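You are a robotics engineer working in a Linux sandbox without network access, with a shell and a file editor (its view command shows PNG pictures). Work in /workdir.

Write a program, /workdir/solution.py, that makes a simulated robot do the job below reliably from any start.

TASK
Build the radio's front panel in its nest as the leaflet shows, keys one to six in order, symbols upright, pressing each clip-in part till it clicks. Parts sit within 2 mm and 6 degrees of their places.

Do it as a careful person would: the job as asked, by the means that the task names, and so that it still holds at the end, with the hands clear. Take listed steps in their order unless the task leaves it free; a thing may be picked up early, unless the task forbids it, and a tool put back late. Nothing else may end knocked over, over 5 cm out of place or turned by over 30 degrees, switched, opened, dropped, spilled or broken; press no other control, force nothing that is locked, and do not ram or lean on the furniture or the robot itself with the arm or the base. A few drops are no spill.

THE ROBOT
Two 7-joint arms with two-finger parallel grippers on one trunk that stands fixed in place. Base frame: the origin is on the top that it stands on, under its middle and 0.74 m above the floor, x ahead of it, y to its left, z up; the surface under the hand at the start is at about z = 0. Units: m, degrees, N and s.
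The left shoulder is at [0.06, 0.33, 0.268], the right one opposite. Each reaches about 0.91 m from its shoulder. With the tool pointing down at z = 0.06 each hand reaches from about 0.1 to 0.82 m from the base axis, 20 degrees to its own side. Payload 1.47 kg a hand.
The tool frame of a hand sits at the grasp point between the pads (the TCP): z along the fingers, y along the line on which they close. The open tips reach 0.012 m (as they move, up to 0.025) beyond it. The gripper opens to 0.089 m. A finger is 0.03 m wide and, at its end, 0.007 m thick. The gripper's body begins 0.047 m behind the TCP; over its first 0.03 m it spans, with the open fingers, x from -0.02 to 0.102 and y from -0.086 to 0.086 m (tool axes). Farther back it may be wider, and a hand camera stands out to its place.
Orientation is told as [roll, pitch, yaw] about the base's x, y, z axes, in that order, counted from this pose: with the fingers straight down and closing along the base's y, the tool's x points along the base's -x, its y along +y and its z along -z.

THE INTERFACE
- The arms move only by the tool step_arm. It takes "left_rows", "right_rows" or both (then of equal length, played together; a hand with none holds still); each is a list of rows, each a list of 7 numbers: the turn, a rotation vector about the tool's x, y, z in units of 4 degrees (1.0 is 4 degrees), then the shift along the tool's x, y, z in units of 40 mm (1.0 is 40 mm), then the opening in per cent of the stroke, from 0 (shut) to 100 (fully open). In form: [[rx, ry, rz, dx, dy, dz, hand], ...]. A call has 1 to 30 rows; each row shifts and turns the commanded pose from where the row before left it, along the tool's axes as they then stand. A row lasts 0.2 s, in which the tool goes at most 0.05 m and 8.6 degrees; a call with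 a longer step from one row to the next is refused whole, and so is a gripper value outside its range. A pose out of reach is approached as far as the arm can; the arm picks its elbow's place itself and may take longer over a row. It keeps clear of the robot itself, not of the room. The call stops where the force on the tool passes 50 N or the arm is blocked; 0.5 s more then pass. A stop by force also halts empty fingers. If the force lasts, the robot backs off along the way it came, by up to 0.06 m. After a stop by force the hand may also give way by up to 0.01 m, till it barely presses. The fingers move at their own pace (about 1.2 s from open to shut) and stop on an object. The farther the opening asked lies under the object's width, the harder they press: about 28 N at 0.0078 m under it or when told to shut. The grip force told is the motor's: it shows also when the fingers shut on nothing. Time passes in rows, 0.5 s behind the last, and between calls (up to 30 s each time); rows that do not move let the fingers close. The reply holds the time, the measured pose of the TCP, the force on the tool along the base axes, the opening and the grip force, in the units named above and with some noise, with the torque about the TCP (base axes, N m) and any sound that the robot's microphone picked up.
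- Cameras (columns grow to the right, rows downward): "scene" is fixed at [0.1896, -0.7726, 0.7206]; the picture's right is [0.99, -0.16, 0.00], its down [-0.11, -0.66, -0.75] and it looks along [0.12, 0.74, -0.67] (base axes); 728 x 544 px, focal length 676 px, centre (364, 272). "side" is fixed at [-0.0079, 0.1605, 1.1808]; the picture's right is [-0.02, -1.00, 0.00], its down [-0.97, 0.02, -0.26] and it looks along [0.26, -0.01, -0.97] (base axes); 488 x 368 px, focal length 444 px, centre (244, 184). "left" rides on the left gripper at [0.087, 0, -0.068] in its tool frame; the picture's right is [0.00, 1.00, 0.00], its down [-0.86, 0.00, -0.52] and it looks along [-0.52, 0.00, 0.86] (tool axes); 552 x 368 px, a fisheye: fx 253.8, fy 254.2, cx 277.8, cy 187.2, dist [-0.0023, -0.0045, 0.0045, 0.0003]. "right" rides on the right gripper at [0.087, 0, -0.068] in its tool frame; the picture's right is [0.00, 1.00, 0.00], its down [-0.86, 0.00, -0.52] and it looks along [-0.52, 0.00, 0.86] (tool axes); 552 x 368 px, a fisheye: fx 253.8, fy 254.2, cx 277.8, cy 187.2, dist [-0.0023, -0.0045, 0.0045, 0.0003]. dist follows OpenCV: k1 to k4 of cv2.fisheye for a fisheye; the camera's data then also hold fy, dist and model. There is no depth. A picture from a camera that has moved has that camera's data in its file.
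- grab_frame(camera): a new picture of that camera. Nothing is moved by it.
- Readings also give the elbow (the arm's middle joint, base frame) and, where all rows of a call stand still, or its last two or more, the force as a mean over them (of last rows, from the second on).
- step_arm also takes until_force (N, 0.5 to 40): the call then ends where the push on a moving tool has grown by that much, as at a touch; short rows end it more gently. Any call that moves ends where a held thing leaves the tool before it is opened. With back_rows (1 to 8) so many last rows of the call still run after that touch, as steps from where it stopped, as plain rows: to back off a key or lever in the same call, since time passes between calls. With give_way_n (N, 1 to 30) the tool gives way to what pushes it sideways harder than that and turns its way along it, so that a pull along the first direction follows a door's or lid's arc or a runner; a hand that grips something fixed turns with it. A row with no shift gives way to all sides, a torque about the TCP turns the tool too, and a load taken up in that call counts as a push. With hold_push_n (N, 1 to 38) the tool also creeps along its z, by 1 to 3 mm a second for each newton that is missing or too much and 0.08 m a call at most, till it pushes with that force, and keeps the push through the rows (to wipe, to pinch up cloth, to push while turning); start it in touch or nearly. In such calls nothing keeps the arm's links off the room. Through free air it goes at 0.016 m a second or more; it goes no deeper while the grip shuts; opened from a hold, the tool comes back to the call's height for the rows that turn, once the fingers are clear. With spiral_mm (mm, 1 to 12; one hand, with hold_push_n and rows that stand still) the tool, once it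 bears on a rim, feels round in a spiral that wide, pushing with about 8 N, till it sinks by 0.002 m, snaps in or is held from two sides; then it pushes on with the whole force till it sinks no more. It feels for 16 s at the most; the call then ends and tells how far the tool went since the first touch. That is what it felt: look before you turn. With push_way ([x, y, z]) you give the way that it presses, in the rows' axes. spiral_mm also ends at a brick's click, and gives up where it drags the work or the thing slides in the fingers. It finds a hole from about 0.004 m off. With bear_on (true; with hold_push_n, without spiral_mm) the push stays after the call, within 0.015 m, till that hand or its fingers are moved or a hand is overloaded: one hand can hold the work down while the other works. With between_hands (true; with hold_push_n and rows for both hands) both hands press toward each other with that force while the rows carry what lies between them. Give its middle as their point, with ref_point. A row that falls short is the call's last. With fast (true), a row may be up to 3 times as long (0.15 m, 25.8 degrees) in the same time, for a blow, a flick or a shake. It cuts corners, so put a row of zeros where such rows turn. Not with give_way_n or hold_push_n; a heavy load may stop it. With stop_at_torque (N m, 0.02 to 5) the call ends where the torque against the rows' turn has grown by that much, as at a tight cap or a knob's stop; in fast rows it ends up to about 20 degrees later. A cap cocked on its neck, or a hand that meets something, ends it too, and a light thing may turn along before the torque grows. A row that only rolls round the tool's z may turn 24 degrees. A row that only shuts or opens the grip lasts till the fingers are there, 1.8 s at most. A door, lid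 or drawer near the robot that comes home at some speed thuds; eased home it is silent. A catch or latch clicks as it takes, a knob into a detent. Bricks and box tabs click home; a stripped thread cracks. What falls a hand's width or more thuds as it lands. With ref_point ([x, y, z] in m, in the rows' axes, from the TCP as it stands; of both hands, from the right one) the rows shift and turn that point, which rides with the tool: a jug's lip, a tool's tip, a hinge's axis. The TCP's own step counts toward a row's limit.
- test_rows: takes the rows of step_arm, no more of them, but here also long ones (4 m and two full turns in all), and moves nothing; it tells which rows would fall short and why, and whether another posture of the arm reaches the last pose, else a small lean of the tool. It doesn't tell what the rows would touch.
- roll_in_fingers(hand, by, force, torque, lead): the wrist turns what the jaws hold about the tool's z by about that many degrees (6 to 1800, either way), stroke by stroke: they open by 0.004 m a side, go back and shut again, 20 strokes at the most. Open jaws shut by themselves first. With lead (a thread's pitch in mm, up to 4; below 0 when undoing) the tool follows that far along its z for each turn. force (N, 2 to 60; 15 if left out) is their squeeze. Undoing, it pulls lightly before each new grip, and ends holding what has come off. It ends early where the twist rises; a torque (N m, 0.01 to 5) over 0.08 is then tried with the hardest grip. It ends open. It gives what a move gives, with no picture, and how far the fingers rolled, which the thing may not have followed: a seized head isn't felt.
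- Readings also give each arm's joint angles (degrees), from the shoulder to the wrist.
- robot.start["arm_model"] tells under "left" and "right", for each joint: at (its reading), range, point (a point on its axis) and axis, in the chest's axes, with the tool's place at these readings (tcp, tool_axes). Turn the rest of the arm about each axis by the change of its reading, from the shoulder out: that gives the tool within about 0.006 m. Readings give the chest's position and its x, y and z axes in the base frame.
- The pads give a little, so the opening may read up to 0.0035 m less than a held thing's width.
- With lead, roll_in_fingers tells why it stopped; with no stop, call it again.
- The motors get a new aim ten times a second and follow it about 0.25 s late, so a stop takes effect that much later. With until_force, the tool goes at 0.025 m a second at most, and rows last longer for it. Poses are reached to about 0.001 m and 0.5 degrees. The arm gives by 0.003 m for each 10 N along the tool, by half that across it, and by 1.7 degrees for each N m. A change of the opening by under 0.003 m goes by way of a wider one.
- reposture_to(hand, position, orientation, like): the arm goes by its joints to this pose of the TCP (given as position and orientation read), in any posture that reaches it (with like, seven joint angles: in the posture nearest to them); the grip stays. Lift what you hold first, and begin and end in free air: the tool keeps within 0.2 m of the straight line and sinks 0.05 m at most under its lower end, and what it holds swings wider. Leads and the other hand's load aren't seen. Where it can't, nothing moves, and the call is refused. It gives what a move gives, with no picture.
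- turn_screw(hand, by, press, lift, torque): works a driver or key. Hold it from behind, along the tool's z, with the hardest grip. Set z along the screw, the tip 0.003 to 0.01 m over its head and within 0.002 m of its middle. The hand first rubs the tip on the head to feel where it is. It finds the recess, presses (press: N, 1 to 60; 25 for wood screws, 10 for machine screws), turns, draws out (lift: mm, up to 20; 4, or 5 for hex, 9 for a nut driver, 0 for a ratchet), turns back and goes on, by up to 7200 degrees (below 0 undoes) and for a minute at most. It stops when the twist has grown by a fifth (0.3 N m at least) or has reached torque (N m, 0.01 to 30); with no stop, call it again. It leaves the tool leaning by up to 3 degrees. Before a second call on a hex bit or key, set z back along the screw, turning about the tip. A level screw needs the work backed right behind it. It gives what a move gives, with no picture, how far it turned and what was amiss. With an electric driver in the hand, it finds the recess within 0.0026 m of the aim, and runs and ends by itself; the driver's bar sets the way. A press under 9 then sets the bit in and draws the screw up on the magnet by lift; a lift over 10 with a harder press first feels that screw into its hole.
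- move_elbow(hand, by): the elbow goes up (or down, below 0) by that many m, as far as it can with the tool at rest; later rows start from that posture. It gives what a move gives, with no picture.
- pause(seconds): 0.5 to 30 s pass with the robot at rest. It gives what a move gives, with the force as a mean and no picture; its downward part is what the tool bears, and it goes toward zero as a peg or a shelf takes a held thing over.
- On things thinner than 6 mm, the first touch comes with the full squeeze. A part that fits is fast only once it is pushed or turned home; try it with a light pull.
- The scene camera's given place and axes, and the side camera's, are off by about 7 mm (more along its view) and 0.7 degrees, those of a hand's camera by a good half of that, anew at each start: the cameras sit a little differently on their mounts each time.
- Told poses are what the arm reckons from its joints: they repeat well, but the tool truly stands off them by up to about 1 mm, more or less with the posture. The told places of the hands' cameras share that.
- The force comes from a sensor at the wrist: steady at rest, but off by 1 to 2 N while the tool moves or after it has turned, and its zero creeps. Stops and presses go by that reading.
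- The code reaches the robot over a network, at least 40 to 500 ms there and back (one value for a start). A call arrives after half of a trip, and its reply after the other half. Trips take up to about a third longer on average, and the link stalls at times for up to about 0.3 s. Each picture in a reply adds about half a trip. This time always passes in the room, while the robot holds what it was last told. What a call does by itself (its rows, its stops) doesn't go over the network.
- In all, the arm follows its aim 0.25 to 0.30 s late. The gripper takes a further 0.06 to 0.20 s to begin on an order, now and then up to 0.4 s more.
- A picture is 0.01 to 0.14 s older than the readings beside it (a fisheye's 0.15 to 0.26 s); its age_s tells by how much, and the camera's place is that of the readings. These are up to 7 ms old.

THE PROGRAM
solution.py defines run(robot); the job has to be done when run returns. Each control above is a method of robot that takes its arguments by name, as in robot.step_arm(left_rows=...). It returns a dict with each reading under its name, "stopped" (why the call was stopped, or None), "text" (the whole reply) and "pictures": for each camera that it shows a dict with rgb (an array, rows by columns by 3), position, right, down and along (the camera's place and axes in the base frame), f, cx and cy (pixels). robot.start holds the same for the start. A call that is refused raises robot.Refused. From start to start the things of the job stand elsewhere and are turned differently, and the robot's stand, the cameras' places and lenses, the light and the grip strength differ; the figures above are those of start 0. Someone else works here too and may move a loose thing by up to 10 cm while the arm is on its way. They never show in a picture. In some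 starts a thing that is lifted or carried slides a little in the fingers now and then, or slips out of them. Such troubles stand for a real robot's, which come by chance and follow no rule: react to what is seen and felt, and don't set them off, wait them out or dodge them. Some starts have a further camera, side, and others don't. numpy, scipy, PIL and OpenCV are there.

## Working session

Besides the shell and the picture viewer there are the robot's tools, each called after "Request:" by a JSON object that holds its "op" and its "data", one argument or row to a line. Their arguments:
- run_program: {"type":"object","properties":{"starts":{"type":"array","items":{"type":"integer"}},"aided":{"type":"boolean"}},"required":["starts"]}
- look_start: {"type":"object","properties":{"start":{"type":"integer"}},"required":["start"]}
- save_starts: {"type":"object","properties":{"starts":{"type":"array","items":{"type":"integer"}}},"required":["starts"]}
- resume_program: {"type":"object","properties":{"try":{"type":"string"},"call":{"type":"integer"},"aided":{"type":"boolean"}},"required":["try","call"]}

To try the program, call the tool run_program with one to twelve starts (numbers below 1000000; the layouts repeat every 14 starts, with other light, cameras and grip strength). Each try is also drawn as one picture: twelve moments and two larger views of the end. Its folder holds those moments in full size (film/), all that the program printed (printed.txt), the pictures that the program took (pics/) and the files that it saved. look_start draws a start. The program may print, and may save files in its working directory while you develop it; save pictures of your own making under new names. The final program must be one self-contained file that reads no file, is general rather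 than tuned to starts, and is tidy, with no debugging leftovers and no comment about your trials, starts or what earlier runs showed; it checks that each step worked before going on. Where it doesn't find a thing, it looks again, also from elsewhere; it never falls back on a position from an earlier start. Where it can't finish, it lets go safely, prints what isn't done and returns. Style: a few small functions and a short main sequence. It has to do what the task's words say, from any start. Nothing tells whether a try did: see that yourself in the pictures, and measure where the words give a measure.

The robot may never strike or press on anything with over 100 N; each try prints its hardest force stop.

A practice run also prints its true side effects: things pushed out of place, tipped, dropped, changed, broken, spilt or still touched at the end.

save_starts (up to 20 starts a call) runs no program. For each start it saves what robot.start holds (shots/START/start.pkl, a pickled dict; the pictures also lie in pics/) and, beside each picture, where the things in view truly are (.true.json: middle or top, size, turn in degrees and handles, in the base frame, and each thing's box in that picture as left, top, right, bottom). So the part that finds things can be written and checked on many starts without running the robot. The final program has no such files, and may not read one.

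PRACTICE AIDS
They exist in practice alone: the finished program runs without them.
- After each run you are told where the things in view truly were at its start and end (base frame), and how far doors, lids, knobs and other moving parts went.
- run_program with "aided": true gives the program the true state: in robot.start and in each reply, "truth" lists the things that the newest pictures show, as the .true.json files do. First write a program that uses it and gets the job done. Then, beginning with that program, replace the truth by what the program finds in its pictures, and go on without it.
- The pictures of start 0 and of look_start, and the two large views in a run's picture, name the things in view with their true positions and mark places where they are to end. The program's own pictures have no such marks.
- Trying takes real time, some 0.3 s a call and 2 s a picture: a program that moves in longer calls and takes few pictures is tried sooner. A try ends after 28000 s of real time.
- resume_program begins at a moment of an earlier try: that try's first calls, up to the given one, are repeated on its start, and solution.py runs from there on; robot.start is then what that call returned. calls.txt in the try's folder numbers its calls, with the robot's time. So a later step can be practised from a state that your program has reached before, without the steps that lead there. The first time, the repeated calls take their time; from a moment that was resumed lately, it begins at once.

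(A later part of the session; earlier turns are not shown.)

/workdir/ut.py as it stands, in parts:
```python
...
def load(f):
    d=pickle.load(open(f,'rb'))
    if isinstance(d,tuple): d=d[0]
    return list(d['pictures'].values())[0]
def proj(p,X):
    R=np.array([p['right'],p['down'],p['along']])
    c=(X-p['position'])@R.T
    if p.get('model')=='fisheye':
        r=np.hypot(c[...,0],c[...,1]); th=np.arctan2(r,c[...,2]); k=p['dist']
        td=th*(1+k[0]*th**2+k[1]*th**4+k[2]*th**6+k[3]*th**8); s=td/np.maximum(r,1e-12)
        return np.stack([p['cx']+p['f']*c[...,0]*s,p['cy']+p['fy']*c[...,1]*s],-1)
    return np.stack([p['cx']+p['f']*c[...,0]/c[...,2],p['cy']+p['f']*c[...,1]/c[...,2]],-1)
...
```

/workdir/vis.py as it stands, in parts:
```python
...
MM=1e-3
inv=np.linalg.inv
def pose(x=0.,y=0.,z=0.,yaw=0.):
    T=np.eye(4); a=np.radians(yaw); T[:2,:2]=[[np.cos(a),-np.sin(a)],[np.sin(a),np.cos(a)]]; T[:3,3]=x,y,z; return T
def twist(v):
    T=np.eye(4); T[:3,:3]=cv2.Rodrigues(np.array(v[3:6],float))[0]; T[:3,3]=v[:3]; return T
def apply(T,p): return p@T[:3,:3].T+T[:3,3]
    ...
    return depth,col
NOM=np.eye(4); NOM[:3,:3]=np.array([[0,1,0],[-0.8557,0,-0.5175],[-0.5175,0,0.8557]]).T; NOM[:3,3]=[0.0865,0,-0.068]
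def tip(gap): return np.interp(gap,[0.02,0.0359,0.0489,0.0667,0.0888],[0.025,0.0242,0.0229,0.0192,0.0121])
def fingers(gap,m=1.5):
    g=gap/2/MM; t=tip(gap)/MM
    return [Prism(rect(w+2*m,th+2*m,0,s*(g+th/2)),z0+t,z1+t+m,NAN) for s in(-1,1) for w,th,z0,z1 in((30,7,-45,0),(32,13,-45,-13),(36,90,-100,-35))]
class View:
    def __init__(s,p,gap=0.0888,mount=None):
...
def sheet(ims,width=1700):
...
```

View /workdir/v/a.png

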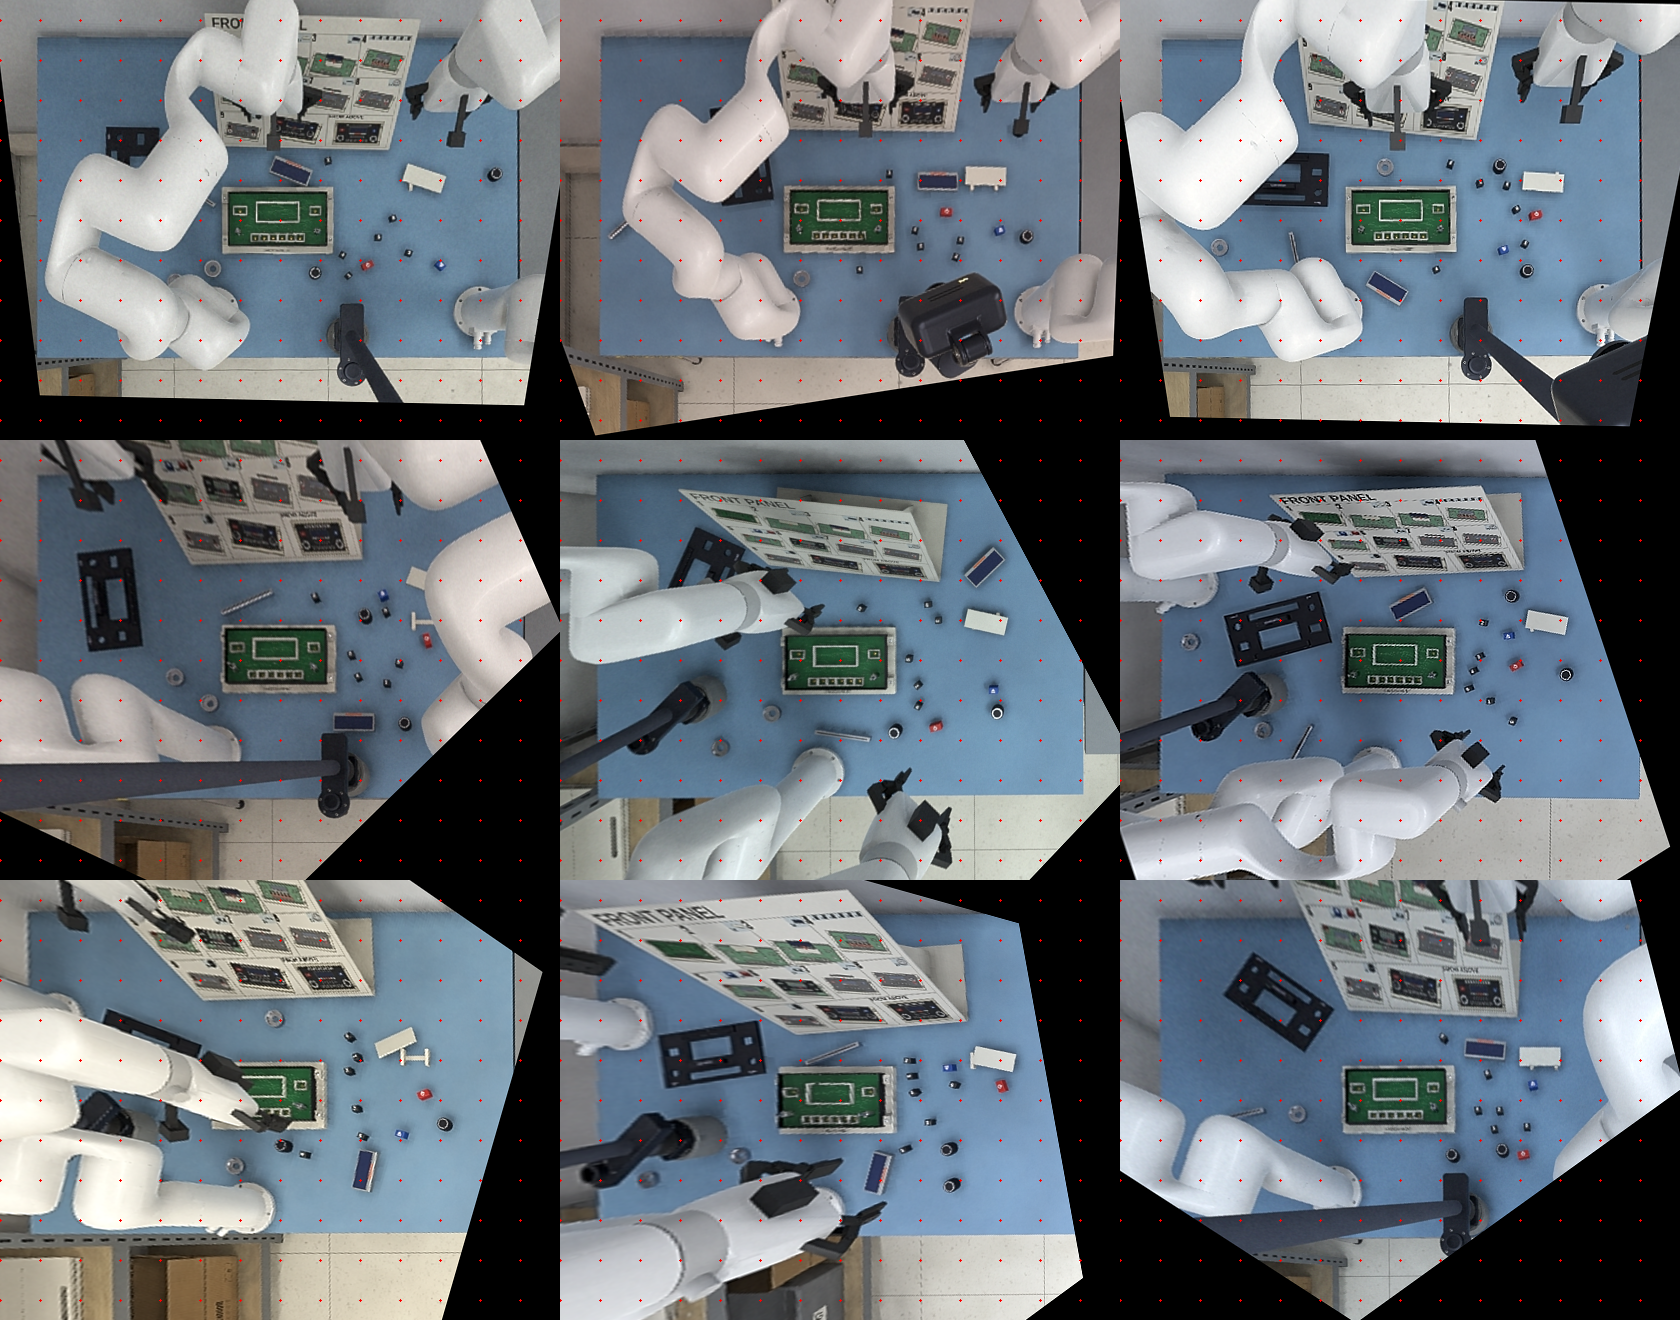

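```bash
cd /workdir; cat > kin.py <<'E'
DOWN=np.diag([-1.,1.,-1.,1.])
def turn(axis,deg):
    v=np.zeros(6); v[3+'xyz'.index(axis)]=np.radians(deg); return twist(v)
def rotvec(R): return cv2.Rodrigues(np.ascontiguousarray(R[:3,:3]))[0].ravel()
class Chain:
    def __init__(s,start,side):
        m=start['arm_model'][side]; C=np.array(start['chest axes']).T; o=np.array(start['chest position'])
        s.at=np.array(m['at']); s.range=np.array(m['range']); s.point=np.array(m['point'])@C.T+o; a=np.array(m['axis'])@C.T; s.axis=a/np.linalg.norm(a,axis=1,keepdims=True)
        s.tool=np.eye(4); s.tool[:3,:3]=C@np.array(m['tool_axes']).T; s.tool[:3,3]=C@m['tcp']+o
        s.K=np.cross(np.eye(3),s.axis[:,None]); s.K2=s.K@s.K
    def frames(s,q):
        a=np.radians(q-s.at)[:,None,None]; F=np.tile(np.eye(4),(7,1,1))
        F[:,:3,:3]+=np.sin(a)*s.K+(1-np.cos(a))*s.K2
        F[:,:3,3]=s.point-np.einsum('nij,nj->ni',F[:,:3,:3],s.point)
        for i in range(1,7): F[i]=F[i-1]@F[i]
        return F
    def fk(s,q): return s.frames(np.array(q,float))[6]@s.tool
    def ik(s,T,q,free=(0,1,3,4,5,6)):
        q=np.array(q,float); free=list(free)
        for _ in range(40):
            F=s.frames(q); E=F[6]@s.tool
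            e=np.r_[T[:3,3]-E[:3,3],0.2*rotvec(T[:3,:3]@E[:3,:3].T)]
            if np.linalg.norm(e)<2e-4: return (q-s.range.mean(1)+180)%360-180+s.range.mean(1)
            ax=np.einsum('nij,nj->ni',F[:,:3,:3],s.axis); pt=np.einsum('nij,nj->ni',F[:,:3,:3],s.point)+F[:,:3,3]
            J=np.c_[np.cross(ax,E[:3,3]-pt),0.2*ax][free].T
            d=np.degrees(J.T@np.linalg.solve(J@J.T+1e-4*np.eye(6),e)); q[free]+=d*min(1,25/abs(d).max())
        return None
    def planar(s,T):
        q=np.array([0,0,0,110,0,70,0.]); E=s.fk(q); b=s.point[0]
        az=lambda p:np.degrees(np.arctan2(p[1],p[0]))
        q[0]=(az(T[:3,3]-b)-az(E[:3,3]-b))*np.sign(s.axis[0,2]); E=s.fk(q); F=s.frames(q)
        q[6]=(az(T[:3,1])-az(E[:3,1]))*np.sign((F[6][:3,:3]@s.axis[6])[2])
        return s.ik(T,q)
E
cat > m7.py <<'E'
from vis import *
exec(open('kin.py').read())
np.set_printoptions(suppress=True,precision=3)
st=pickle.load(open('shots/14/start.pkl','rb'))
import glob
for side in('left','right'):
    c=Chain(st,side); E=[]
    for f in glob.glob('runs/005_start14/*.pkl'):
        l=pickle.load(open(f,'rb'))[1]; E.append(c.fk(l[side+'_joint angles'])[:3,3]-l[side+'_position'])
    print(side,abs(np.array(E)).max(0)*1000)
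    for r in(0.11,0.15,0.18,0.2,0.25,0.4,0.6,0.68,0.7,0.72,0.73):
        print(r,c.planar(pose(0.06+r,c.point[0,1],0.03,90)@DOWN))
    q=np.array([0,0,0,90,0,90,0.]); F=c.frames(q); print(np.einsum('nij,nj->ni',F[:,:3,:3],c.point)+F[:,:3,3],np.einsum('nij,nj->ni',F[:,:3,:3],c.axis),c.fk(q))
E
python3 m7.py
```

```text
left [0.585 0.702 0.464]
0.11 None
0.15 [ -0.024 -57.878   0.    193.692  -0.004  44.192 -89.994]
0.18 [ -0.024 -37.489   0.    186.982  -0.004  30.506 -89.993]
0.2 [ -0.023 -29.26    0.    182.929  -0.004  26.331 -89.993]
0.25 [ -0.023 -15.439   0.    173.204  -0.004  22.235 -89.994]
0.4 [ -0.023   9.668   0.    143.665  -0.001  26.667 -89.996]
0.6 [ -0.023  39.14    0.     95.461  -0.     45.398 -89.997]
0.68 [ -0.023  55.615   0.     65.964  -0.     58.407 -89.997]
0.7 [ -0.023  61.721   0.     54.824  -0.     63.45  -89.997]
0.72 [ -0.024  71.379   0.     37.086  -0.     71.517 -89.998]
0.73 None
[[0.06  0.33  0.268]
 [0.06  0.33  0.268]
 [0.06  0.33  0.561]
 [0.113 0.33  0.561]
 [0.455 0.33  0.638]
 [0.455 0.33  0.638]
 [0.531 0.33  0.542]] [[ 0.  0. -1.]
 [ 0.  1.  0.]
 [-0. -0. -1.]
 [ 0.  1. -0.]
 [-1.  0.  0.]
 [ 0.  1. -0.]
 [-0.  0.  1.]] [[ 1.    -0.     0.     0.531]
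 [-0.    -1.    -0.     0.33 ]
 [ 0.     0.    -1.     0.392]
 [ 0.     0.     0.     1.   ]]
right [0.937 0.693 0.37 ]
0.11 None
0.15 [  0.003 -57.618   0.    193.606   0.01   44.014  89.977]
0.18 [  0.006 -37.367   0.    186.911   0.011  30.453  89.979]
0.2 [  0.008 -29.17    0.    182.861   0.011  26.307  89.981]
0.25 [  0.01  -15.382   0.    173.139   0.01   22.241  89.984]
0.4 [  0.014   9.706   0.    143.601   0.004  26.69   89.993]
0.6 [ 0.018 39.184  0.    95.383  0.    45.43  89.998]
0.68 [ 0.02  55.676  0.    65.853 -0.    58.455 89.998]
0.7 [ 0.02  61.799  0.    54.681 -0.001 63.512 89.998]
0.72 [ 0.021 71.535  0.    36.797 -0.001 71.646 89.998]
0.73 None
[[ 0.06  -0.33   0.268]
 [ 0.06  -0.33   0.268]
 [ 0.06  -0.33   0.561]
 [ 0.112 -0.33   0.561]
 [ 0.455 -0.33   0.639]
 [ 0.455 -0.33   0.639]
 [ 0.531 -0.33   0.542]] [[ 0.  0.  1.]
 [ 0.  1.  0.]
 [-0. -0.  1.]
 [ 0.  1.  0.]
 [ 1. -0.  0.]
 [ 0.  1. -0.]
 [-0. -0. -1.]] [[ 1.    -0.    -0.     0.531]
 [-0.    -1.    -0.    -0.33 ]
 [-0.     0.    -1.     0.392]
 [ 0.     0.     0.     1.   ]]
```

```bash
cd /workdir; cat > m8.py <<'E'
from vis import *
from ut import proj
exec(open('kin.py').read())
# link, x,y,z (mm from the shoulder, in the square posture), r
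BALLS=[(0,0,0,z,52) for z in(-230,-190,-150,-110,-70,-35,0)]+[(1,0,65,0,55),(1,0,70,55,52),(1,0,65,110,52),(1,0,15,130,52),(1,0,0,180,48),(2,10,0,230,48),(2,52,0,293,50),
(3,52,-55,293,50),(3,90,-58,330,48),(3,135,-50,370,48),(3,160,0,370,48),(4,215,0,370,45),(4,265,0,370,45),(4,310,35,370,38),(4,355,45,370,38),(4,395,30,370,45),(5,395,-10,370,48),(5,435,0,370,48),(5,471,0,370,48),(5,471,0,320,42),(5,471,0,280,42)]
HAND=[(0,0,-120,40),(0,0,-90,38),(0,25,-70,30),(0,-25,-70,30),(-38,0,-100,27),(93,0,-81,22),(65,0,-108,14)]
def balls(c,q):
    ref=np.array([0,0,0,90,0,90,0.]); F=c.frames(np.array(q,float)); G=F@inv(c.frames(ref))
    return [(apply(G[b[0]],np.array(b[1:4])*MM+c.point[0]),b[4]*MM) for b in BALLS]+[(apply(F[6]@c.tool,np.array(b[:3])*MM),b[3]*MM) for b in HAND]
ims=[]
for s,cn in((0,'side'),(5,'side'),(1,'scene'),(6,'side'),(11,'scene'),(1,'side')):
    st=pickle.load(open(f'shots/{s}/start.pkl','rb')); p=st['pictures'][cn]; k=800/p['rgb'].shape[1]; a=cv2.resize(p['rgb'][...,::-1],(800,600))
    for side in('left','right'):
        for X,r in balls(Chain(st,side),st[side+'_joint angles']):
            u=proj(p,X)*k; d=(X-p['position'])@p['along']
            if d>0.1: cv2.circle(a,tuple(u.astype(int)),int(k*r*p['f']/d),(0,0,255),1)
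    ims.append(a[:480])
cv2.imwrite('v/a.png',sheet(ims))
E
python3 m8.py
```

```text
(no output)
```

View /workdir/v/a.png

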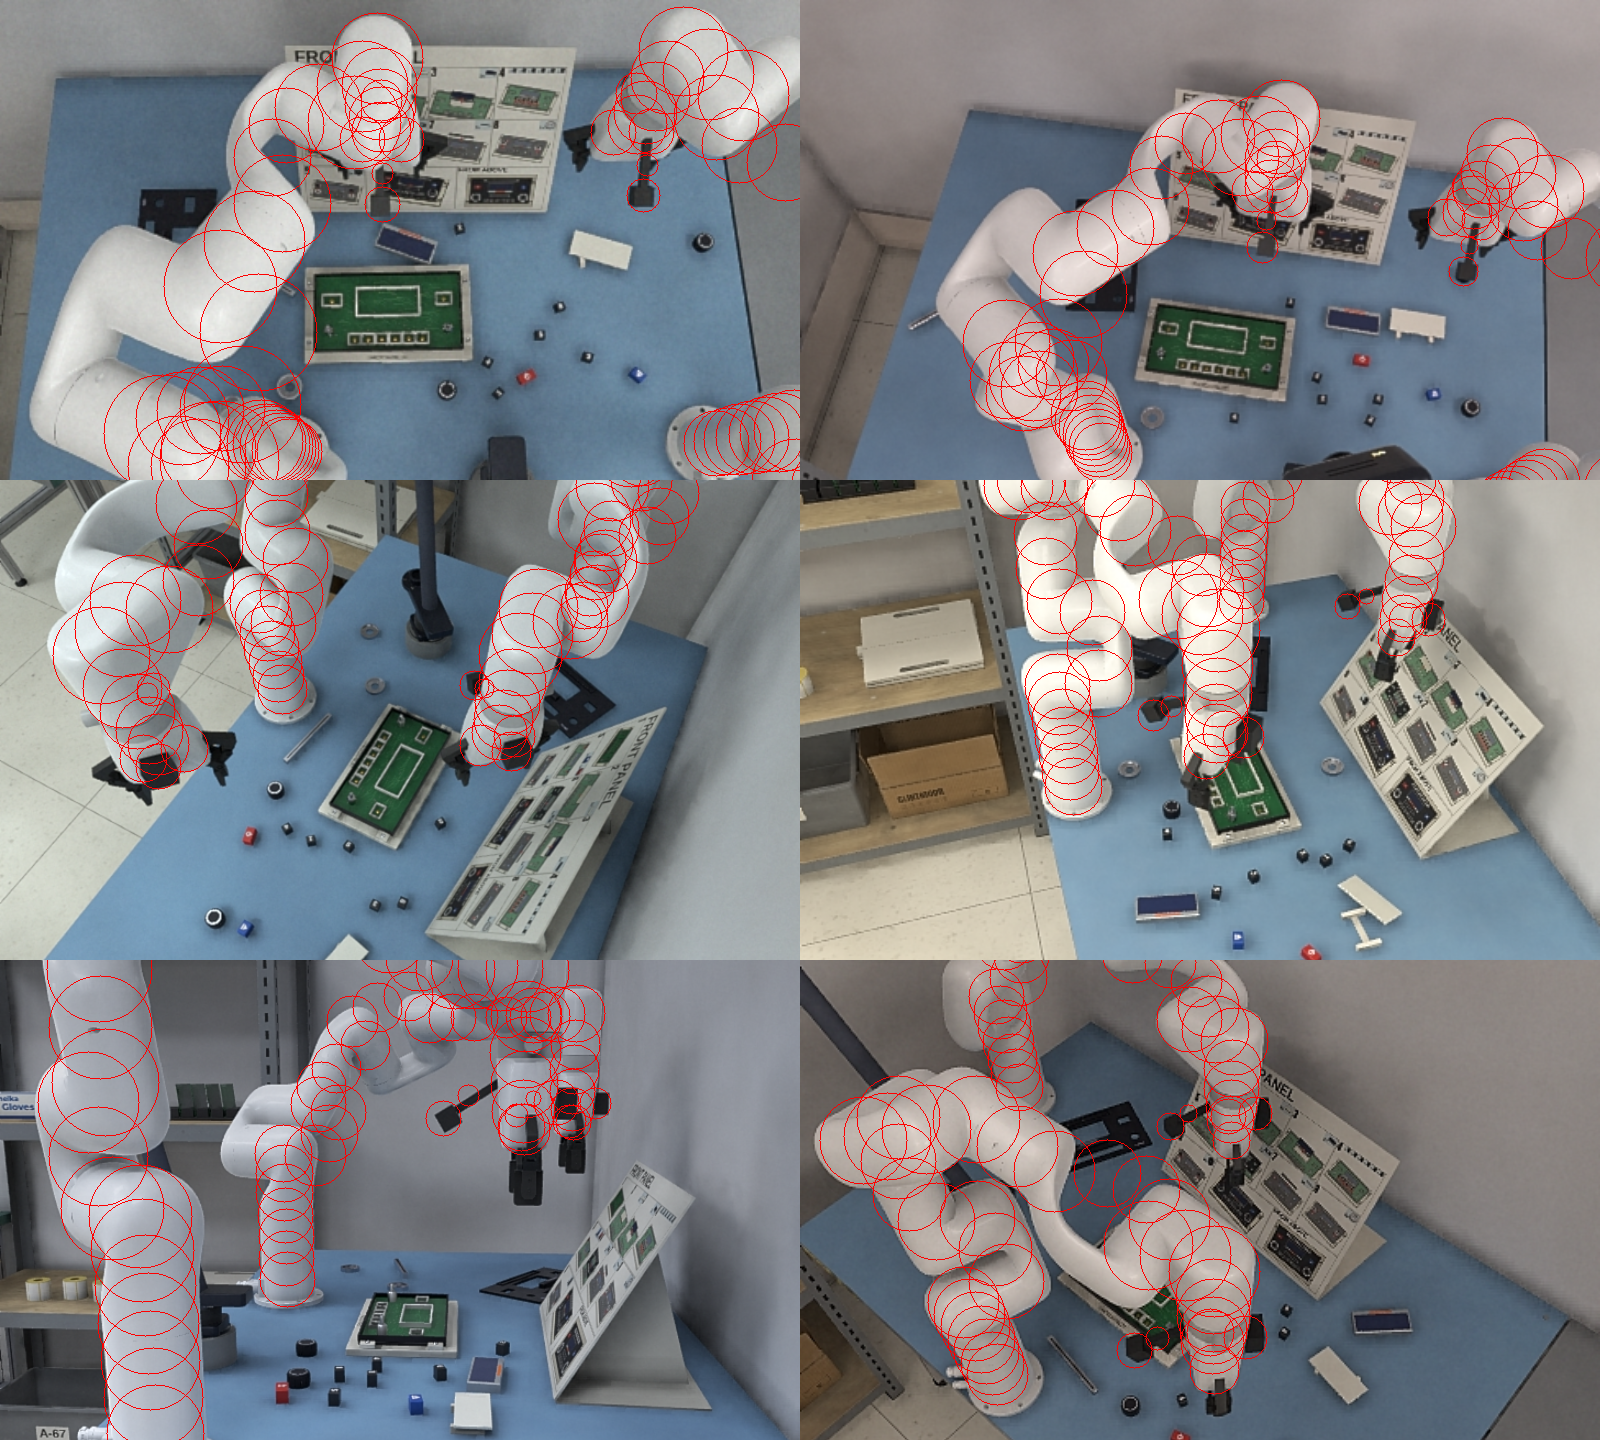

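```bash
cd /workdir; python3 - <<'E'
s=open('m8.py').read()
a=s.index('BALLS='); b=s.index('HAND=')
s=s[:a]+'''BALLS=[(0,0,0,z,52) for z in(-230,-190,-150,-110,-70,-35,0)]+[(1,0,-75,0,55),(1,0,-80,60,48),(1,0,-70,120,50),(1,0,-10,125,50),(1,0,0,180,48),(2,0,25,215,48),(2,15,75,250,46),(2,52,85,293,50),
(3,52,30,293,48),(3,60,-10,300,50),(3,100,0,345,48),(3,150,0,370,46),(4,205,0,370,44),(4,255,10,370,42),(4,300,45,370,34),(4,345,65,370,36),(4,395,55,370,45),(5,395,0,370,48),(5,435,0,370,48),(5,471,0,365,48),(5,471,0,320,42),(5,471,0,280,42)]
'''+s[b:]
s=s.replace("np.array(b[1:4])*MM","np.array(b[1:4])*[1,np.sign(c.point[0,1]),1]*MM").replace("(5,'side'),(1,'scene'),(6,'side'),(11,'scene'),","(12,'side'),(13,'side'),")
open('m8.py','w').write(s)
E
python3 m8.py
cat > solution.py <<'E'
import numpy as np, cv2, pickle
from scipy.spatial.transform import Rotation as Rot
E
sed -n '3,9p' vis.py >> solution.py; cat kin.py >> solution.py; cat >> solution.py <<'E'
np.set_printoptions(suppress=True,precision=2,linewidth=200)
def run(robot):
    C={s:Chain(robot.start,s) for s in('left','right')}
    def tool(d,s):
        T=np.eye(4); T[:3,:3]=Rot.from_euler('xyz',d[s+'_orientation'],degrees=True).as_matrix(); T[:3,3]=d[s+'_position']; return T@DOWN
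    def rep(tag,d,s,T=None):
        e='' if T is None else ((tool(d,s)-T)[:3,3]*1000,np.degrees(rotvec(tool(d,s)@inv(T))))
        print(tag,s,d['t'],d[s+'_joint angles'],*e,d['stopped'])
    def go(s,T,q=None):
        q=C[s].planar(T) if q is None else q
        print('want',q)
        try: d=robot.reposture_to(hand=s,position=T[:3,3].tolist(),orientation=Rot.from_matrix((T@DOWN)[:3,:3]).as_euler('xyz',degrees=True).tolist(),like=[float(v) for v in q])
        except robot.Refused as e: print('REFUSED',e); return
        rep('rep',d,s,T); return d
    def rows(s,r,T=None,**k):
        d=robot.step_arm(**{s+'_rows':r},**k); rep('rows',d,s,T); return d
    def cam(s):
        d=robot.pause(seconds=0.5); p=robot.grab_frame(camera=s)['pictures'][s]; T=tool(d,s)
        print('cam',apply(inv(T),p['position'])*1000,T[:3,:3].T@p['along']*100,T[:3,:3].T@p['right']*100)
    for s in C:
        p=robot.start['pictures'][s]; T=tool(robot.start,s); print('cam0',apply(inv(T),p['position'])*1000,T[:3,:3].T@p['along']*100,T[:3,:3].T@p['right']*100); cam(s)
    d=go('left',pose(0.3,0.55,0.25,0)@DOWN); print({k:v for k,v in d.items() if not k.startswith(('left_','right_','text'))}); cam('left')
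    for T in (pose(0.3,-0.2,0.2,90),pose(0.3,-0.1,0.07,0),pose(0.3,0.17,0.09,0),pose(0.3,0.17,0.09,180),pose(0.3,0.171,0.09,180),pose(0.3,0.1715,0.09,180),pose(0.3,0.172,0.09,180),pose(0.3,-0.3,0.04,180)):
        T=T@DOWN; go('right',T); rows('right',[[0]*6+[100]],T); cam('right')
    rows('right',[[0,0,0,0,0,-1,100]]*3)
    rows('right',[[0,0,0,0,-1,0,100]]*8)
    rows('right',[[0,0,2,0,0,0,100]]*8)
    rows('right',[[0,0,-2,0,0,0,100]]*8)
    rows('right',[[0,0,0,0,1,0,100]]*8)
    go('right',pose(0.35,-0.3,0.3,180)@DOWN)
    T=pose(0.3,-0.1,0.1,0)@DOWN; go('right',T)
    rng=np.random.default_rng(0)
    for i in range(12):
        v=rng.normal(size=3)*0.1
        rows('right',[[0,0,0,*v,100],[0,0,0,*-v,100],[0]*6+[100],[0]*6+[100]],T)
    for i in range(12):
        T=T@pose(0,0,0.001); rows('right',[[0,0,0,0,0,0.025,100]],T)
    for i in range(8):
        T=T@pose(0,0,0.001); rows('right',[[0,0,0,0,0,0.025,100]],T,until_force=3)
E
```

```text
(no output)
```

View /workdir/v/a.png

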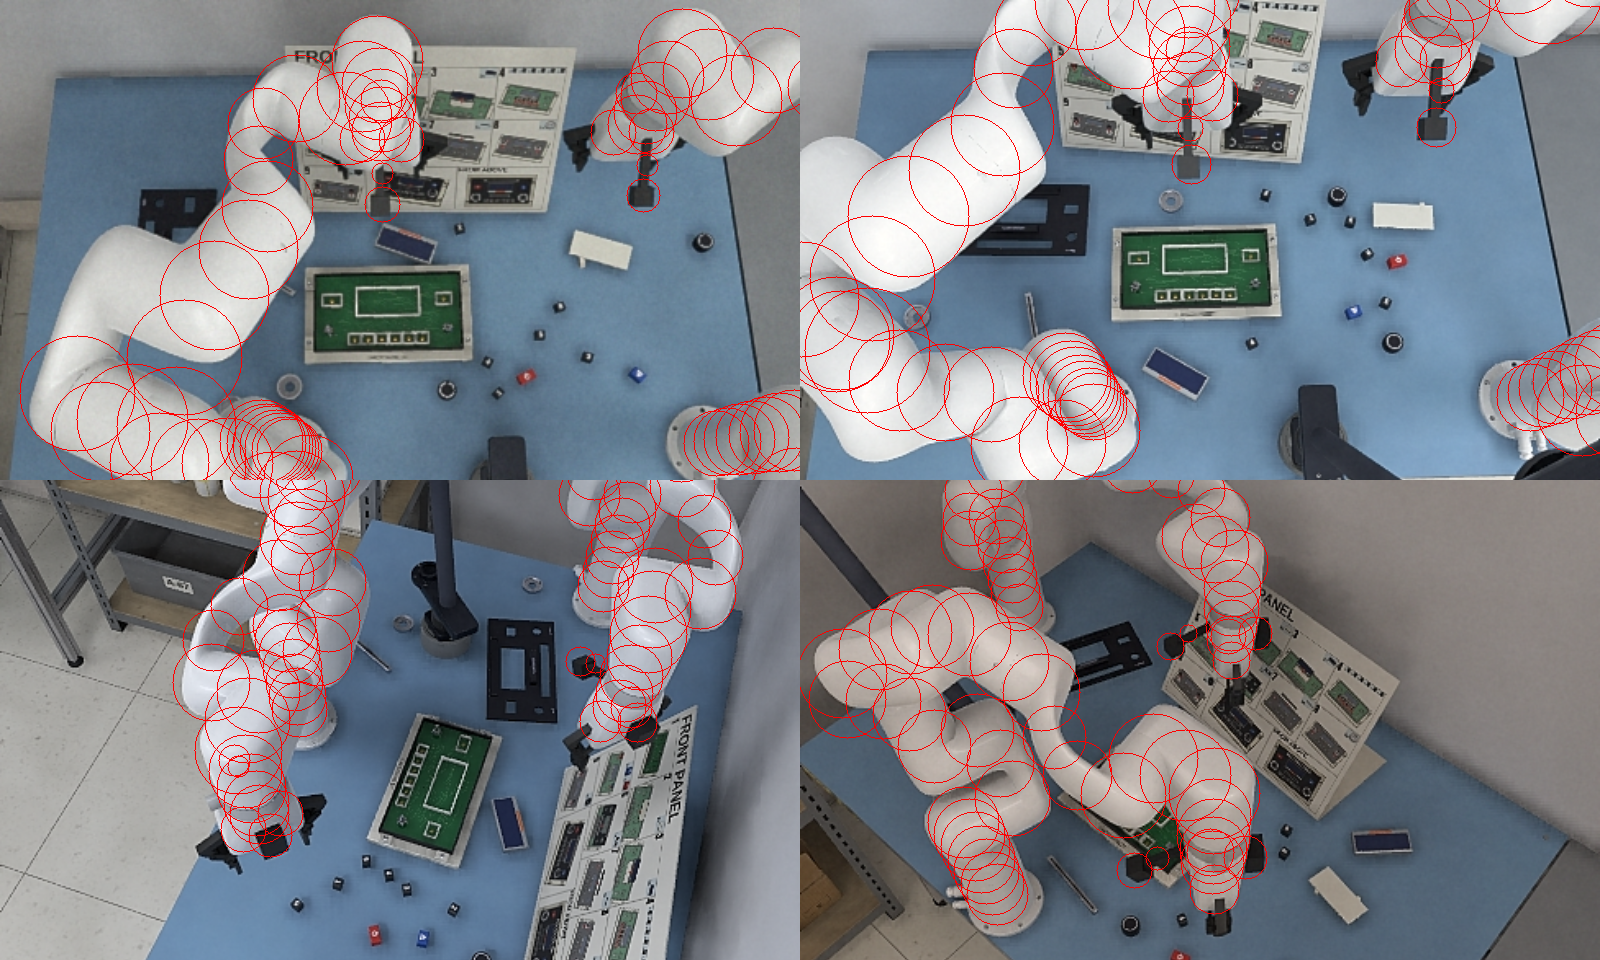

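Request:
{"op": "run_program", "data": {
  "starts": [0],
  "aided": true
}}

```text
start 0: the program ran to its end; ended at 108 s after 78 calls; force stops 0; side effects: none; picture: runs/006_start0/film.png
truly, at the start (base frame, m): white light guide middle [0.39, -0.192, 0.012], turned -108.0 degrees; silver knob ring middle [0.168, 0.331, 0.004], turned -47.0 degrees; silver knob ring middle [0.135, 0.424, 0.004], turned -3.0 degrees; display middle [0.408, 0.137, 0.007], turned 68.0 degrees; number one key middle [0.149, -0.005, 0.01], turned -47.0 degrees; number two key middle [0.434, 0.045, 0.01], turned -74.0 degrees; number three key middle [0.205, -0.154, 0.01], turned -109.0 degrees; number four key middle [0.2, 0.01, 0.01], turned -120.0 degrees; number five key middle [0.291, -0.115, 0.01], turned -72.0 degrees; number six key middle [0.244, -0.078, 0.01], turned -91.0 degrees; red power key middle [0.175, -0.052, 0.01], turned -65.0 degrees; blue eject key middle [0.174, -0.232, 0.01], turned 47.0 degrees; black bezel middle [0.398, 0.531, 0.009], turned 180.0 degrees; silver slot trim middle [0.361, 0.382, 0.006], turned 56.0 degrees; black fascia knob middle [0.156, 0.078, 0.01], turned 6.0 degrees; black fascia knob middle [0.4, -0.369, 0.01], turned -71.0 degrees
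truly, at the end (base frame, m): white light guide middle [0.39, -0.192, 0.012], turned -108.0 degrees; silver knob ring middle [0.168, 0.331, 0.004], turned -47.0 degrees; silver knob ring middle [0.135, 0.424, 0.004], turned -3.0 degrees; display middle [0.408, 0.137, 0.007], turned 68.0 degrees; number one key middle [0.149, -0.005, 0.01], turned -47.0 degrees; number two key middle [0.434, 0.045, 0.01], turned -74.0 degrees; number three key middle [0.205, -0.154, 0.01], turned -109.0 degrees; number four key middle [0.2, 0.01, 0.01], turned -120.0 degrees; number five key middle [0.291, -0.115, 0.01], turned -72.0 degrees; number six key middle [0.244, -0.078, 0.01], turned -91.0 degrees; red power key middle [0.175, -0.052, 0.01], turned -65.0 degrees; blue eject key middle [0.174, -0.232, 0.01], turned 47.0 degrees; black bezel middle [0.398, 0.531, 0.009], turned 180.0 degrees; silver slot trim middle [0.361, 0.382, 0.006], turned 56.0 degrees; black fascia knob middle [0.156, 0.078, 0.01], turned 6.0 degrees; black fascia knob middle [0.4, -0.369, 0.01], turned -71.0 degrees
, 39.0, -135.5] [-0.4  0.  -0.3] [-0.2  0.1 -0.2] None
rows right 84.3 [44.9, -13.7, -1.0, 154.8, -0.6, 39.1, -135.5] [-0.2  0.   0.2] [-0.2  0.1 -0.2] None
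rows right 85.9 [44.8, -13.6, -1.1, 154.8, -0.6, 39.1, -135.6] [ 0.1 -0.1  0.1] [-0.2  0.  -0.1] None
rows right 87.4 [44.8, -13.6, -1.1, 154.8, -0.6, 39.0, -135.6] [ 0.1 -0.3 -0.1] [-0.2  0.  -0.1] None
rows right 88.9 [44.8, -13.6, -1.0, 154.8, -0.6, 39.0, -135.6] [ 0.   0.  -0.3] [-0.2  0.1 -0.2] None
rows right 89.8 [44.8, -13.6, -1.0, 154.8, -0.6, 39.0, -135.6] [0.  0.  0.7] [-0.2  0.  -0.2] None
rows right 90.7 [44.8, -13.4, -1.0, 154.9, -0.6, 38.7, -135.6] [-0.3  0.1  0.4] [-0.2  0.1 -0.2] None
rows right 91.7 [44.8, -13.2, -1.0, 154.9, -0.6, 38.5, -135.6] [-0.1 -0.1  0.4] [-0.2  0.1 -0.2] None
rows right 92.6 [44.8, -13.1, -1.0, 155.0, -0.6, 38.3, -135.6] [-0.2  0.   0.3] [-0.2  0.1 -0.2] None
rows right 93.5 [44.8, -12.9, -1.0, 155.1, -0.6, 38.0, -135.6] [-0.3 -0.3  0.3] [-0.2  0.1 -0.1] None
rows right 94.4 [44.8, -12.7, -1.0, 155.1, -0.6, 37.8, -135.6] [ 0.2 -0.1  0.1] [-0.2  0.1 -0.2] None
rows right 95.3 [44.8, -12.5, -1.0, 155.1, -0.6, 37.5, -135.6] [0.1 0.1 0. ] [-0.2  0.1 -0.2] None
rows right 96.3 [44.8, -12.3, -1.0, 155.2, -0.6, 37.3, -135.6] [0.2 0.  0. ] [-0.2  0.1 -0.2] None
rows right 97.2 [44.8, -12.1, -1.0, 155.3, -0.6, 37.1, -135.6] [ 0.1  0.  -0.1] [-0.2  0.1 -0.2] None
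rows right 98.1 [44.8, -12.0, -1.0, 155.3, -0.6, 36.8, -135.6] [ 0.  -0.1 -0.2] [-0.2  0.1 -0.2] None
rows right 99.0 [44.8, -11.8, -1.0, 155.4, -0.6, 36.6, -135.6] [ 0.1 -0.1 -0.4] [-0.2  0.1 -0.2] None
rows right 100.0 [44.8, -11.6, -1.0, 155.5, -0.6, 36.3, -135.6] [-0.1 -0.1 -0.2] [-0.2  0.1 -0.1] None
rows right 100.9 [44.8, -11.4, -1.0, 155.5, -0.6, 36.1, -135.6] [-0.2  0.  -0.3] [-0.2  0.  -0.1] None
rows right 101.8 [44.8, -11.5, -1.0, 155.5, -0.6, 36.1, -135.6] [-0.3 -0.1  0.7] [-0.2  0.1 -0.2] None
rows right 102.7 [44.8, -11.2, -1.0, 155.5, -0.6, 35.8, -135.6] [-0.1  0.   0.5] [-0.2  0.1 -0.1] None
rows right 103.7 [44.8, -11.0, -1.0, 155.6, -0.6, 35.6, -135.6] [0.  0.  0.3] [-0.2  0.1 -0.2] None
rows right 104.6 [44.8, -10.8, -1.0, 155.6, -0.5, 35.4, -135.6] [-0.2  0.   0.2] [-0.2  0.1 -0.2] None
rows right 105.5 [44.8, -10.6, -1.0, 155.7, -0.5, 35.1, -135.6] [ 0.  -0.2  0.1] [-0.2  0.1 -0.2] None
rows right 106.5 [44.8, -10.5, -1.0, 155.8, -0.5, 34.9, -135.6] [ 0.  -0.4  0.1] [-0.2  0.1 -0.1] None
rows right 107.4 [44.8, -10.3, -1.0, 155.8, -0.5, 34.6, -135.6] [-0.1 -0.1  0. ] [-0.2  0.1 -0.2] None
```

```bash
cd /workdir; head -61 runs/006_start0/printed.txt | cut -c1-170 | grep -v "^{"; grep "^{" runs/006_start0/printed.txt | cut -c1-300
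```

```text
cam0 [ 85.9    0.05 -68.3 ] [-51.77  -0.18  85.55] [  0.03 100.     0.22]
cam [ 85.8   -0.05 -68.3 ] [-51.78  -0.16  85.55] [  0.07 100.     0.23]
cam0 [ 86.9   0.  -67.5] [-51.78  -0.23  85.55] [ -0.01 100.     0.27]
cam [ 86.8   0.  -67.5] [-51.78  -0.21  85.55] [  0.03 100.     0.27]
want [-42.55 -29.33   0.   140.67   0.01  68.66 137.47]
rep left 9.5 [-43.7, -29.4, 0.9, 140.8, 0.7, 68.5, 136.7] [-0.2  0.2 -0.3] [-0.  -0.2 -0.1] None
cam [ 85.36   0.1  -68.2 ] [-51.81  -0.16  85.53] [  0.04 100.     0.22]
want [ 28.49 -39.17   0.   155.35   0.    63.82 118.46]
rep right 16.9 [27.4, -39.1, 0.7, 155.3, 0.7, 63.9, 117.8] [ 0.3 -0.1  0.2] [ 0.2  0.2 -0.1] None
rows right 17.8 [27.5, -39.1, 0.7, 155.2, 0.7, 63.9, 117.7] [ 0.3 -0.1  0.1] [0.1 0.2 0. ] None
cam [ 86.28   0.34 -67.55] [-51.62  -0.18  85.65] [ -0.04 100.     0.18]
want [  43.8    -8.48    0.    156.34    0.     32.14 -136.24]
rep right 25.1 [47.2, -8.4, -3.5, 156.2, -1.1, 32.3, -135.4] [ 0.2  0.  -0.1] [-0.1  0.   0. ] None
rows right 26.1 [47.1, -8.4, -3.5, 156.2, -1.1, 32.3, -135.3] [ 0.2 -0.1 -0.1] [-0.1  0.  -0.1] None
cam [ 86.9    0.73 -67.8 ] [-51.75  -0.21  85.57] [  0.02 100.     0.27]
want [  64.37   25.43    0.    106.89   -0.     47.68 -115.65]
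rep right 30.2 [65.3, 25.5, -1.0, 106.8, 0.6, 47.8, -115.9] [ 0.   0.1 -0.6] [-0.1  0.  -0.1] None
rows right 31.1 [65.3, 25.5, -1.0, 106.8, 0.6, 47.8, -115.9] [ 0.   0.1 -0.5] [-0.1  0.  -0.1] None
cam [ 86.9    0.33 -67.9 ] [-51.76  -0.22  85.57] [  0.   100.     0.28]
want [ 64.39  25.44   0.   106.87  -0.    47.68  64.37]
rep right 37.0 [65.1, 25.3, -0.9, 107.1, 0.7, 47.6, 63.7] [ 0.1 -0.8  0. ] [0.1 0.1 0.1] None
rows right 38.7 [65.1, 25.5, -0.8, 106.8, 0.6, 47.7, 63.7] [0.5 0.2 0. ] [0.1 0.1 0.2] None
cam [ 86.08  -0.52 -67.55] [-51.63   0.25  85.64] [  0.01 100.    -0.29]
want [ 64.44  25.59   0.   106.64  -0.    47.77  64.41]
rep right 41.1 [65.1, 25.6, -0.8, 106.6, 0.6, 47.8, 63.7] [0.4 0.2 0. ] [0.1 0.1 0.2] None
rows right 42.0 [65.1, 25.6, -0.8, 106.6, 0.6, 47.8, 63.7] [ 0.4  0.1 -0.1] [0.1 0.1 0.2] None
cam [ 86.28  -0.52 -67.55] [-51.64   0.26  85.63] [  0.  100.   -0.3]
want [ 64.46  25.67   0.   106.52  -0.    47.81  64.43]
rep right 44.2 [65.1, 25.6, -0.8, 106.6, 0.6, 47.8, 63.7] [ 0.4 -0.4 -0.1] [0.1 0.1 0.2] None
rows right 45.2 [65.1, 25.6, -0.8, 106.6, 0.6, 47.8, 63.7] [ 0.5 -0.4 -0.1] [0.1 0.1 0.2] None
cam [ 86.18  -0.52 -67.55] [-51.64   0.26  85.63] [  0.   100.    -0.29]
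want [ 64.48  25.74   0.   106.4   -0.    47.86  64.46]
rep right 47.5 [65.2, 25.8, -0.8, 106.4, 0.6, 47.8, 63.8] [-0.2  0.4  0.1] [0.1 0.1 0.2] None
rows right 48.5 [65.2, 25.8, -0.8, 106.4, 0.6, 47.8, 63.8] [-0.1  0.3  0. ] [0.1 0.1 0.2] None
cam [ 86.08  -0.72 -67.55] [-51.63   0.22  85.64] [  0.   100.    -0.25]
want [  7.2  -20.54   0.   174.58   0.01  25.95   7.16]
rep right 52.3 [7.1, -20.7, -0.3, 174.6, 0.0, 26.2, 6.6] [-0.3 -0.7  0.2] [0.1 0.1 0.2] None
rows right 53.2 [7.2, -20.6, -0.2, 174.5, 0.0, 26.2, 6.8] [-0.1 -0.4  0.2] [0.1 0.1 0.2] None
cam [ 86.38  -0.32 -67.85] [-51.65   0.25  85.63] [  0.03 100.    -0.27]
rows right 55.9 [7.1, -44.8, 0.0, 165.2, 0.1, 59.5, 6.9] None
rows right 58.4 [20.5, -4.2, 34.7, 132.7, 3.2, 50.8, 52.9] None
rows right 60.7 [17.8, -4.6, 37.5, 133.0, 3.5, 50.6, 117.0] None
rows right 63.0 [21.0, -4.3, 34.2, 132.9, 3.2, 50.7, 52.9] None
rows right 65.5 [6.7, -44.7, 0.2, 165.2, 0.4, 59.6, 6.6] None
want [  5.97 -37.2    0.   137.73   0.    79.47   5.94]
rep right 66.9 [6.1, -37.2, -0.2, 137.7, 0.0, 79.6, 5.9] [-0.2 -0.1  0.2] [0.1 0.  0.1] None
want [  43.8   -13.72    0.    154.92    0.     38.81 -136.24]
rep right 70.6 [44.9, -13.6, -1.1, 154.7, -0.6, 39.1, -135.6] [0.1 0.4 0.3] [-0.2  0.1  0. ] None
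rows right 72.1 [44.9, -13.6, -1.1, 154.8, -0.6, 39.0, -135.5] [ 0.   0.1 -0.2] [-0.2  0.  -0.1] None
rows right 73.7 [44.9, -13.5, -1.1, 154.7, -0.6, 39.0, -135.5] [ 0.1  0.3 -0.2] [-0.2  0.  -0.1] None
rows right 75.2 [44.9, -13.5, -1.1, 154.7, -0.6, 39.0, -135.5] [ 0.1  0.5 -0.2] [-0.2  0.  -0.2] None
rows right 76.7 [44.9, -13.6, -1.1, 154.8, -0.6, 39.0, -135.6] [ 0.2 -0.1 -0.5] [-0.2  0.  -0.1] None
rows right 78.2 [44.8, -13.7, -1.1, 154.8, -0.6, 39.1, -135.6] [ 0.  -0.3  0. ] [-0.2  0.  -0.1] None
rows right 79.8 [44.9, -13.6, -1.0, 154.8, -0.6, 39.1, -135.5] [-0.2  0.2 -0.2] [-0.2  0.1 -0.1] None
rows right 81.3 [44.8, -13.6, -1.1, 154.8, -0.6, 39.0, -135.6] [ 0.1 -0.1 -0.3] [-0.2  0.  -0.2] None
rows right 82.8 [44.9, -13.6, -1.0, 154.9, -0.6, 39.0, -135.5] [-0.4  0.  -0.3] [-0.2  0.1 -0.2] None
rows right 84.3 [44.9, -13.7, -1.0, 154.8, -0.6, 39.1, -135.5] [-0.2  0.   0.2] [-0.2  0.1 -0.2] None
rows right 85.9 [44.8, -13.6, -1.1, 154.8, -0.6, 39.1, -135.6] [ 0.1 -0.1  0.1] [-0.2  0.  -0.1] None
rows right 87.4 [44.8, -13.6, -1.1, 154.8, -0.6, 39.0, -135.6] [ 0.1 -0.3 -0.1] [-0.2  0.  -0.1] None
rows right 88.9 [44.8, -13.6, -1.0, 154.8, -0.6, 39.0, -135.6] [ 0.   0.  -0.3] [-0.2  0.1 -0.2] None
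{'stopped': None, 't': 9.5, 'chest position': [-0.0, -0.0, 0.268], 'chest axes': [[1.0, 0.0, 0.0], [0.0, 1.0, 0.0], [0.0, 0.0, 1.0]], 'truth': [{'name': 'white light guide', 'centre': [0.39, -0.192, 0.012], 'size': [0.1, 0.044, 0.004], 'yaw': -108.0, 'tilt': 0, 'foot_top_z': [0.01, 0.014]}, {'name':
```

```bash
cd /workdir; python3 - <<'E'
s=open('solution.py').read()
s=s[:s.index("    for s in C:\n        p=robot.start")]
s=s.replace("        print('want',q)\n","").replace("rep('rep',d,s,T); return d","return d").replace("rep('rows',d,s,T); return d","return d")
open('exp_head.py','w').write(s+'''    NOM=np.eye(4); NOM[:3,:3]=np.array([[0,1,0],[-0.8557,0,-0.5175],[-0.5175,0,0.8557]]).T; NOM[:3,3]=[0.0865,0,-0.068]
    def aim(t,dist,yaw,pitch,roll=0):
        T=pose(yaw=yaw)@turn('y',pitch)@turn('x',roll)@DOWN; c=T@NOM; T[:3,3]=np.array(t)-dist*c[:3,2]-c[:3,3]; return T
    def snap(s,name):
        l=robot.pause(seconds=0.6); d=robot.grab_frame(camera=s); pickle.dump((d,l),open(name+'.pkl','wb'))
''')
E
cat exp_head.py > solution.py; cat >> solution.py <<'E'
    def touch(s,x,y,yaw):
        if go(s,pose(x,y,0.12,yaw)@DOWN) is None: return
        rows(s,[[0,0,0,0,0,0.75,16]]*3)
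        d=rows(s,[[0,0,0,0,0,0.025,16]]*10,until_force=3); print('touch',s,x,y,yaw,d[s+'_position'],d[s+'_orientation'],d[s+'_contact_force'])
        rows(s,[[0,0,0,0,0,-0.75,16]]*3)
    go('left',pose(0.3,0.55,0.25,180)@DOWN)
    for a in((0.33,-0.3,90),(0.33,-0.3,180),(0.33,-0.3,-90),(0.6,-0.3,90),(0.6,-0.3,-90),(0.3,-0.03,0),(0.13,0.17,0),(0.13,0.17,180)): touch('right',*a)
    N=(0.2866,0.17,0.025)
    for s in('right','left'):
        rows(s,[[0]*6+[100]])
        for j,a in enumerate([(0.17,0,0),(0.2,0,30),(0.2,0,15,20),(0.2,0,15,-20),(0.19,-90 if s=='right' else 90,5),(0.17,180,0),(0.2,180,30),(0.27,180,15)]):
            go(s,aim(N,*a)); snap(s,f'{s}{j}')
        if s=='right':
            for n,t in(('disp',(0.408,0.137,0.01)),('two',(0.434,0.045,0.015)),('keys',(0.19,-0.02,0.015)),('keys2',(0.23,-0.12,0.015)),('eject',(0.19,-0.21,0.015)),('ring',(0.17,0.31,0.005))):
                for j,a in enumerate([(0.17,0,0),(0.16,0,30),(0.17,-80,10)]):
                    T=aim(t,*a)
                    if go(s,pose(z=0.05)@T) and go(s,T): snap(s,f'{n}_{j}'); rows(s,[[0,0,0,0,0,-0.75,100]]*2)
            go('right',pose(0.35,-0.3,0.25,180)@DOWN)
    for a in((0.13,0.17,0),(0.3,-0.03,0),(0.3,-0.03,180),(0.3,-0.28,0),(0.6,0.45,90),(0.25,0.68,90),(0.25,0.68,-90)): touch('left',*a)
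    rows(s,[[0]*6+[100]])
    for j,a in enumerate([(0.17,90,0),(0.17,90,30),(0.17,180,10),(0.17,-90,0),(0.17,-90,-15),(0.17,0,10)]):
        T=aim((0.398,0.50,0.01),*a)
        if go(s,pose(z=0.05)@T) and go(s,T): snap(s,f'bezel_{j}'); rows(s,[[0,0,0,0,0,-0.75,100]]*2)
E
```

```text
(no output)
```

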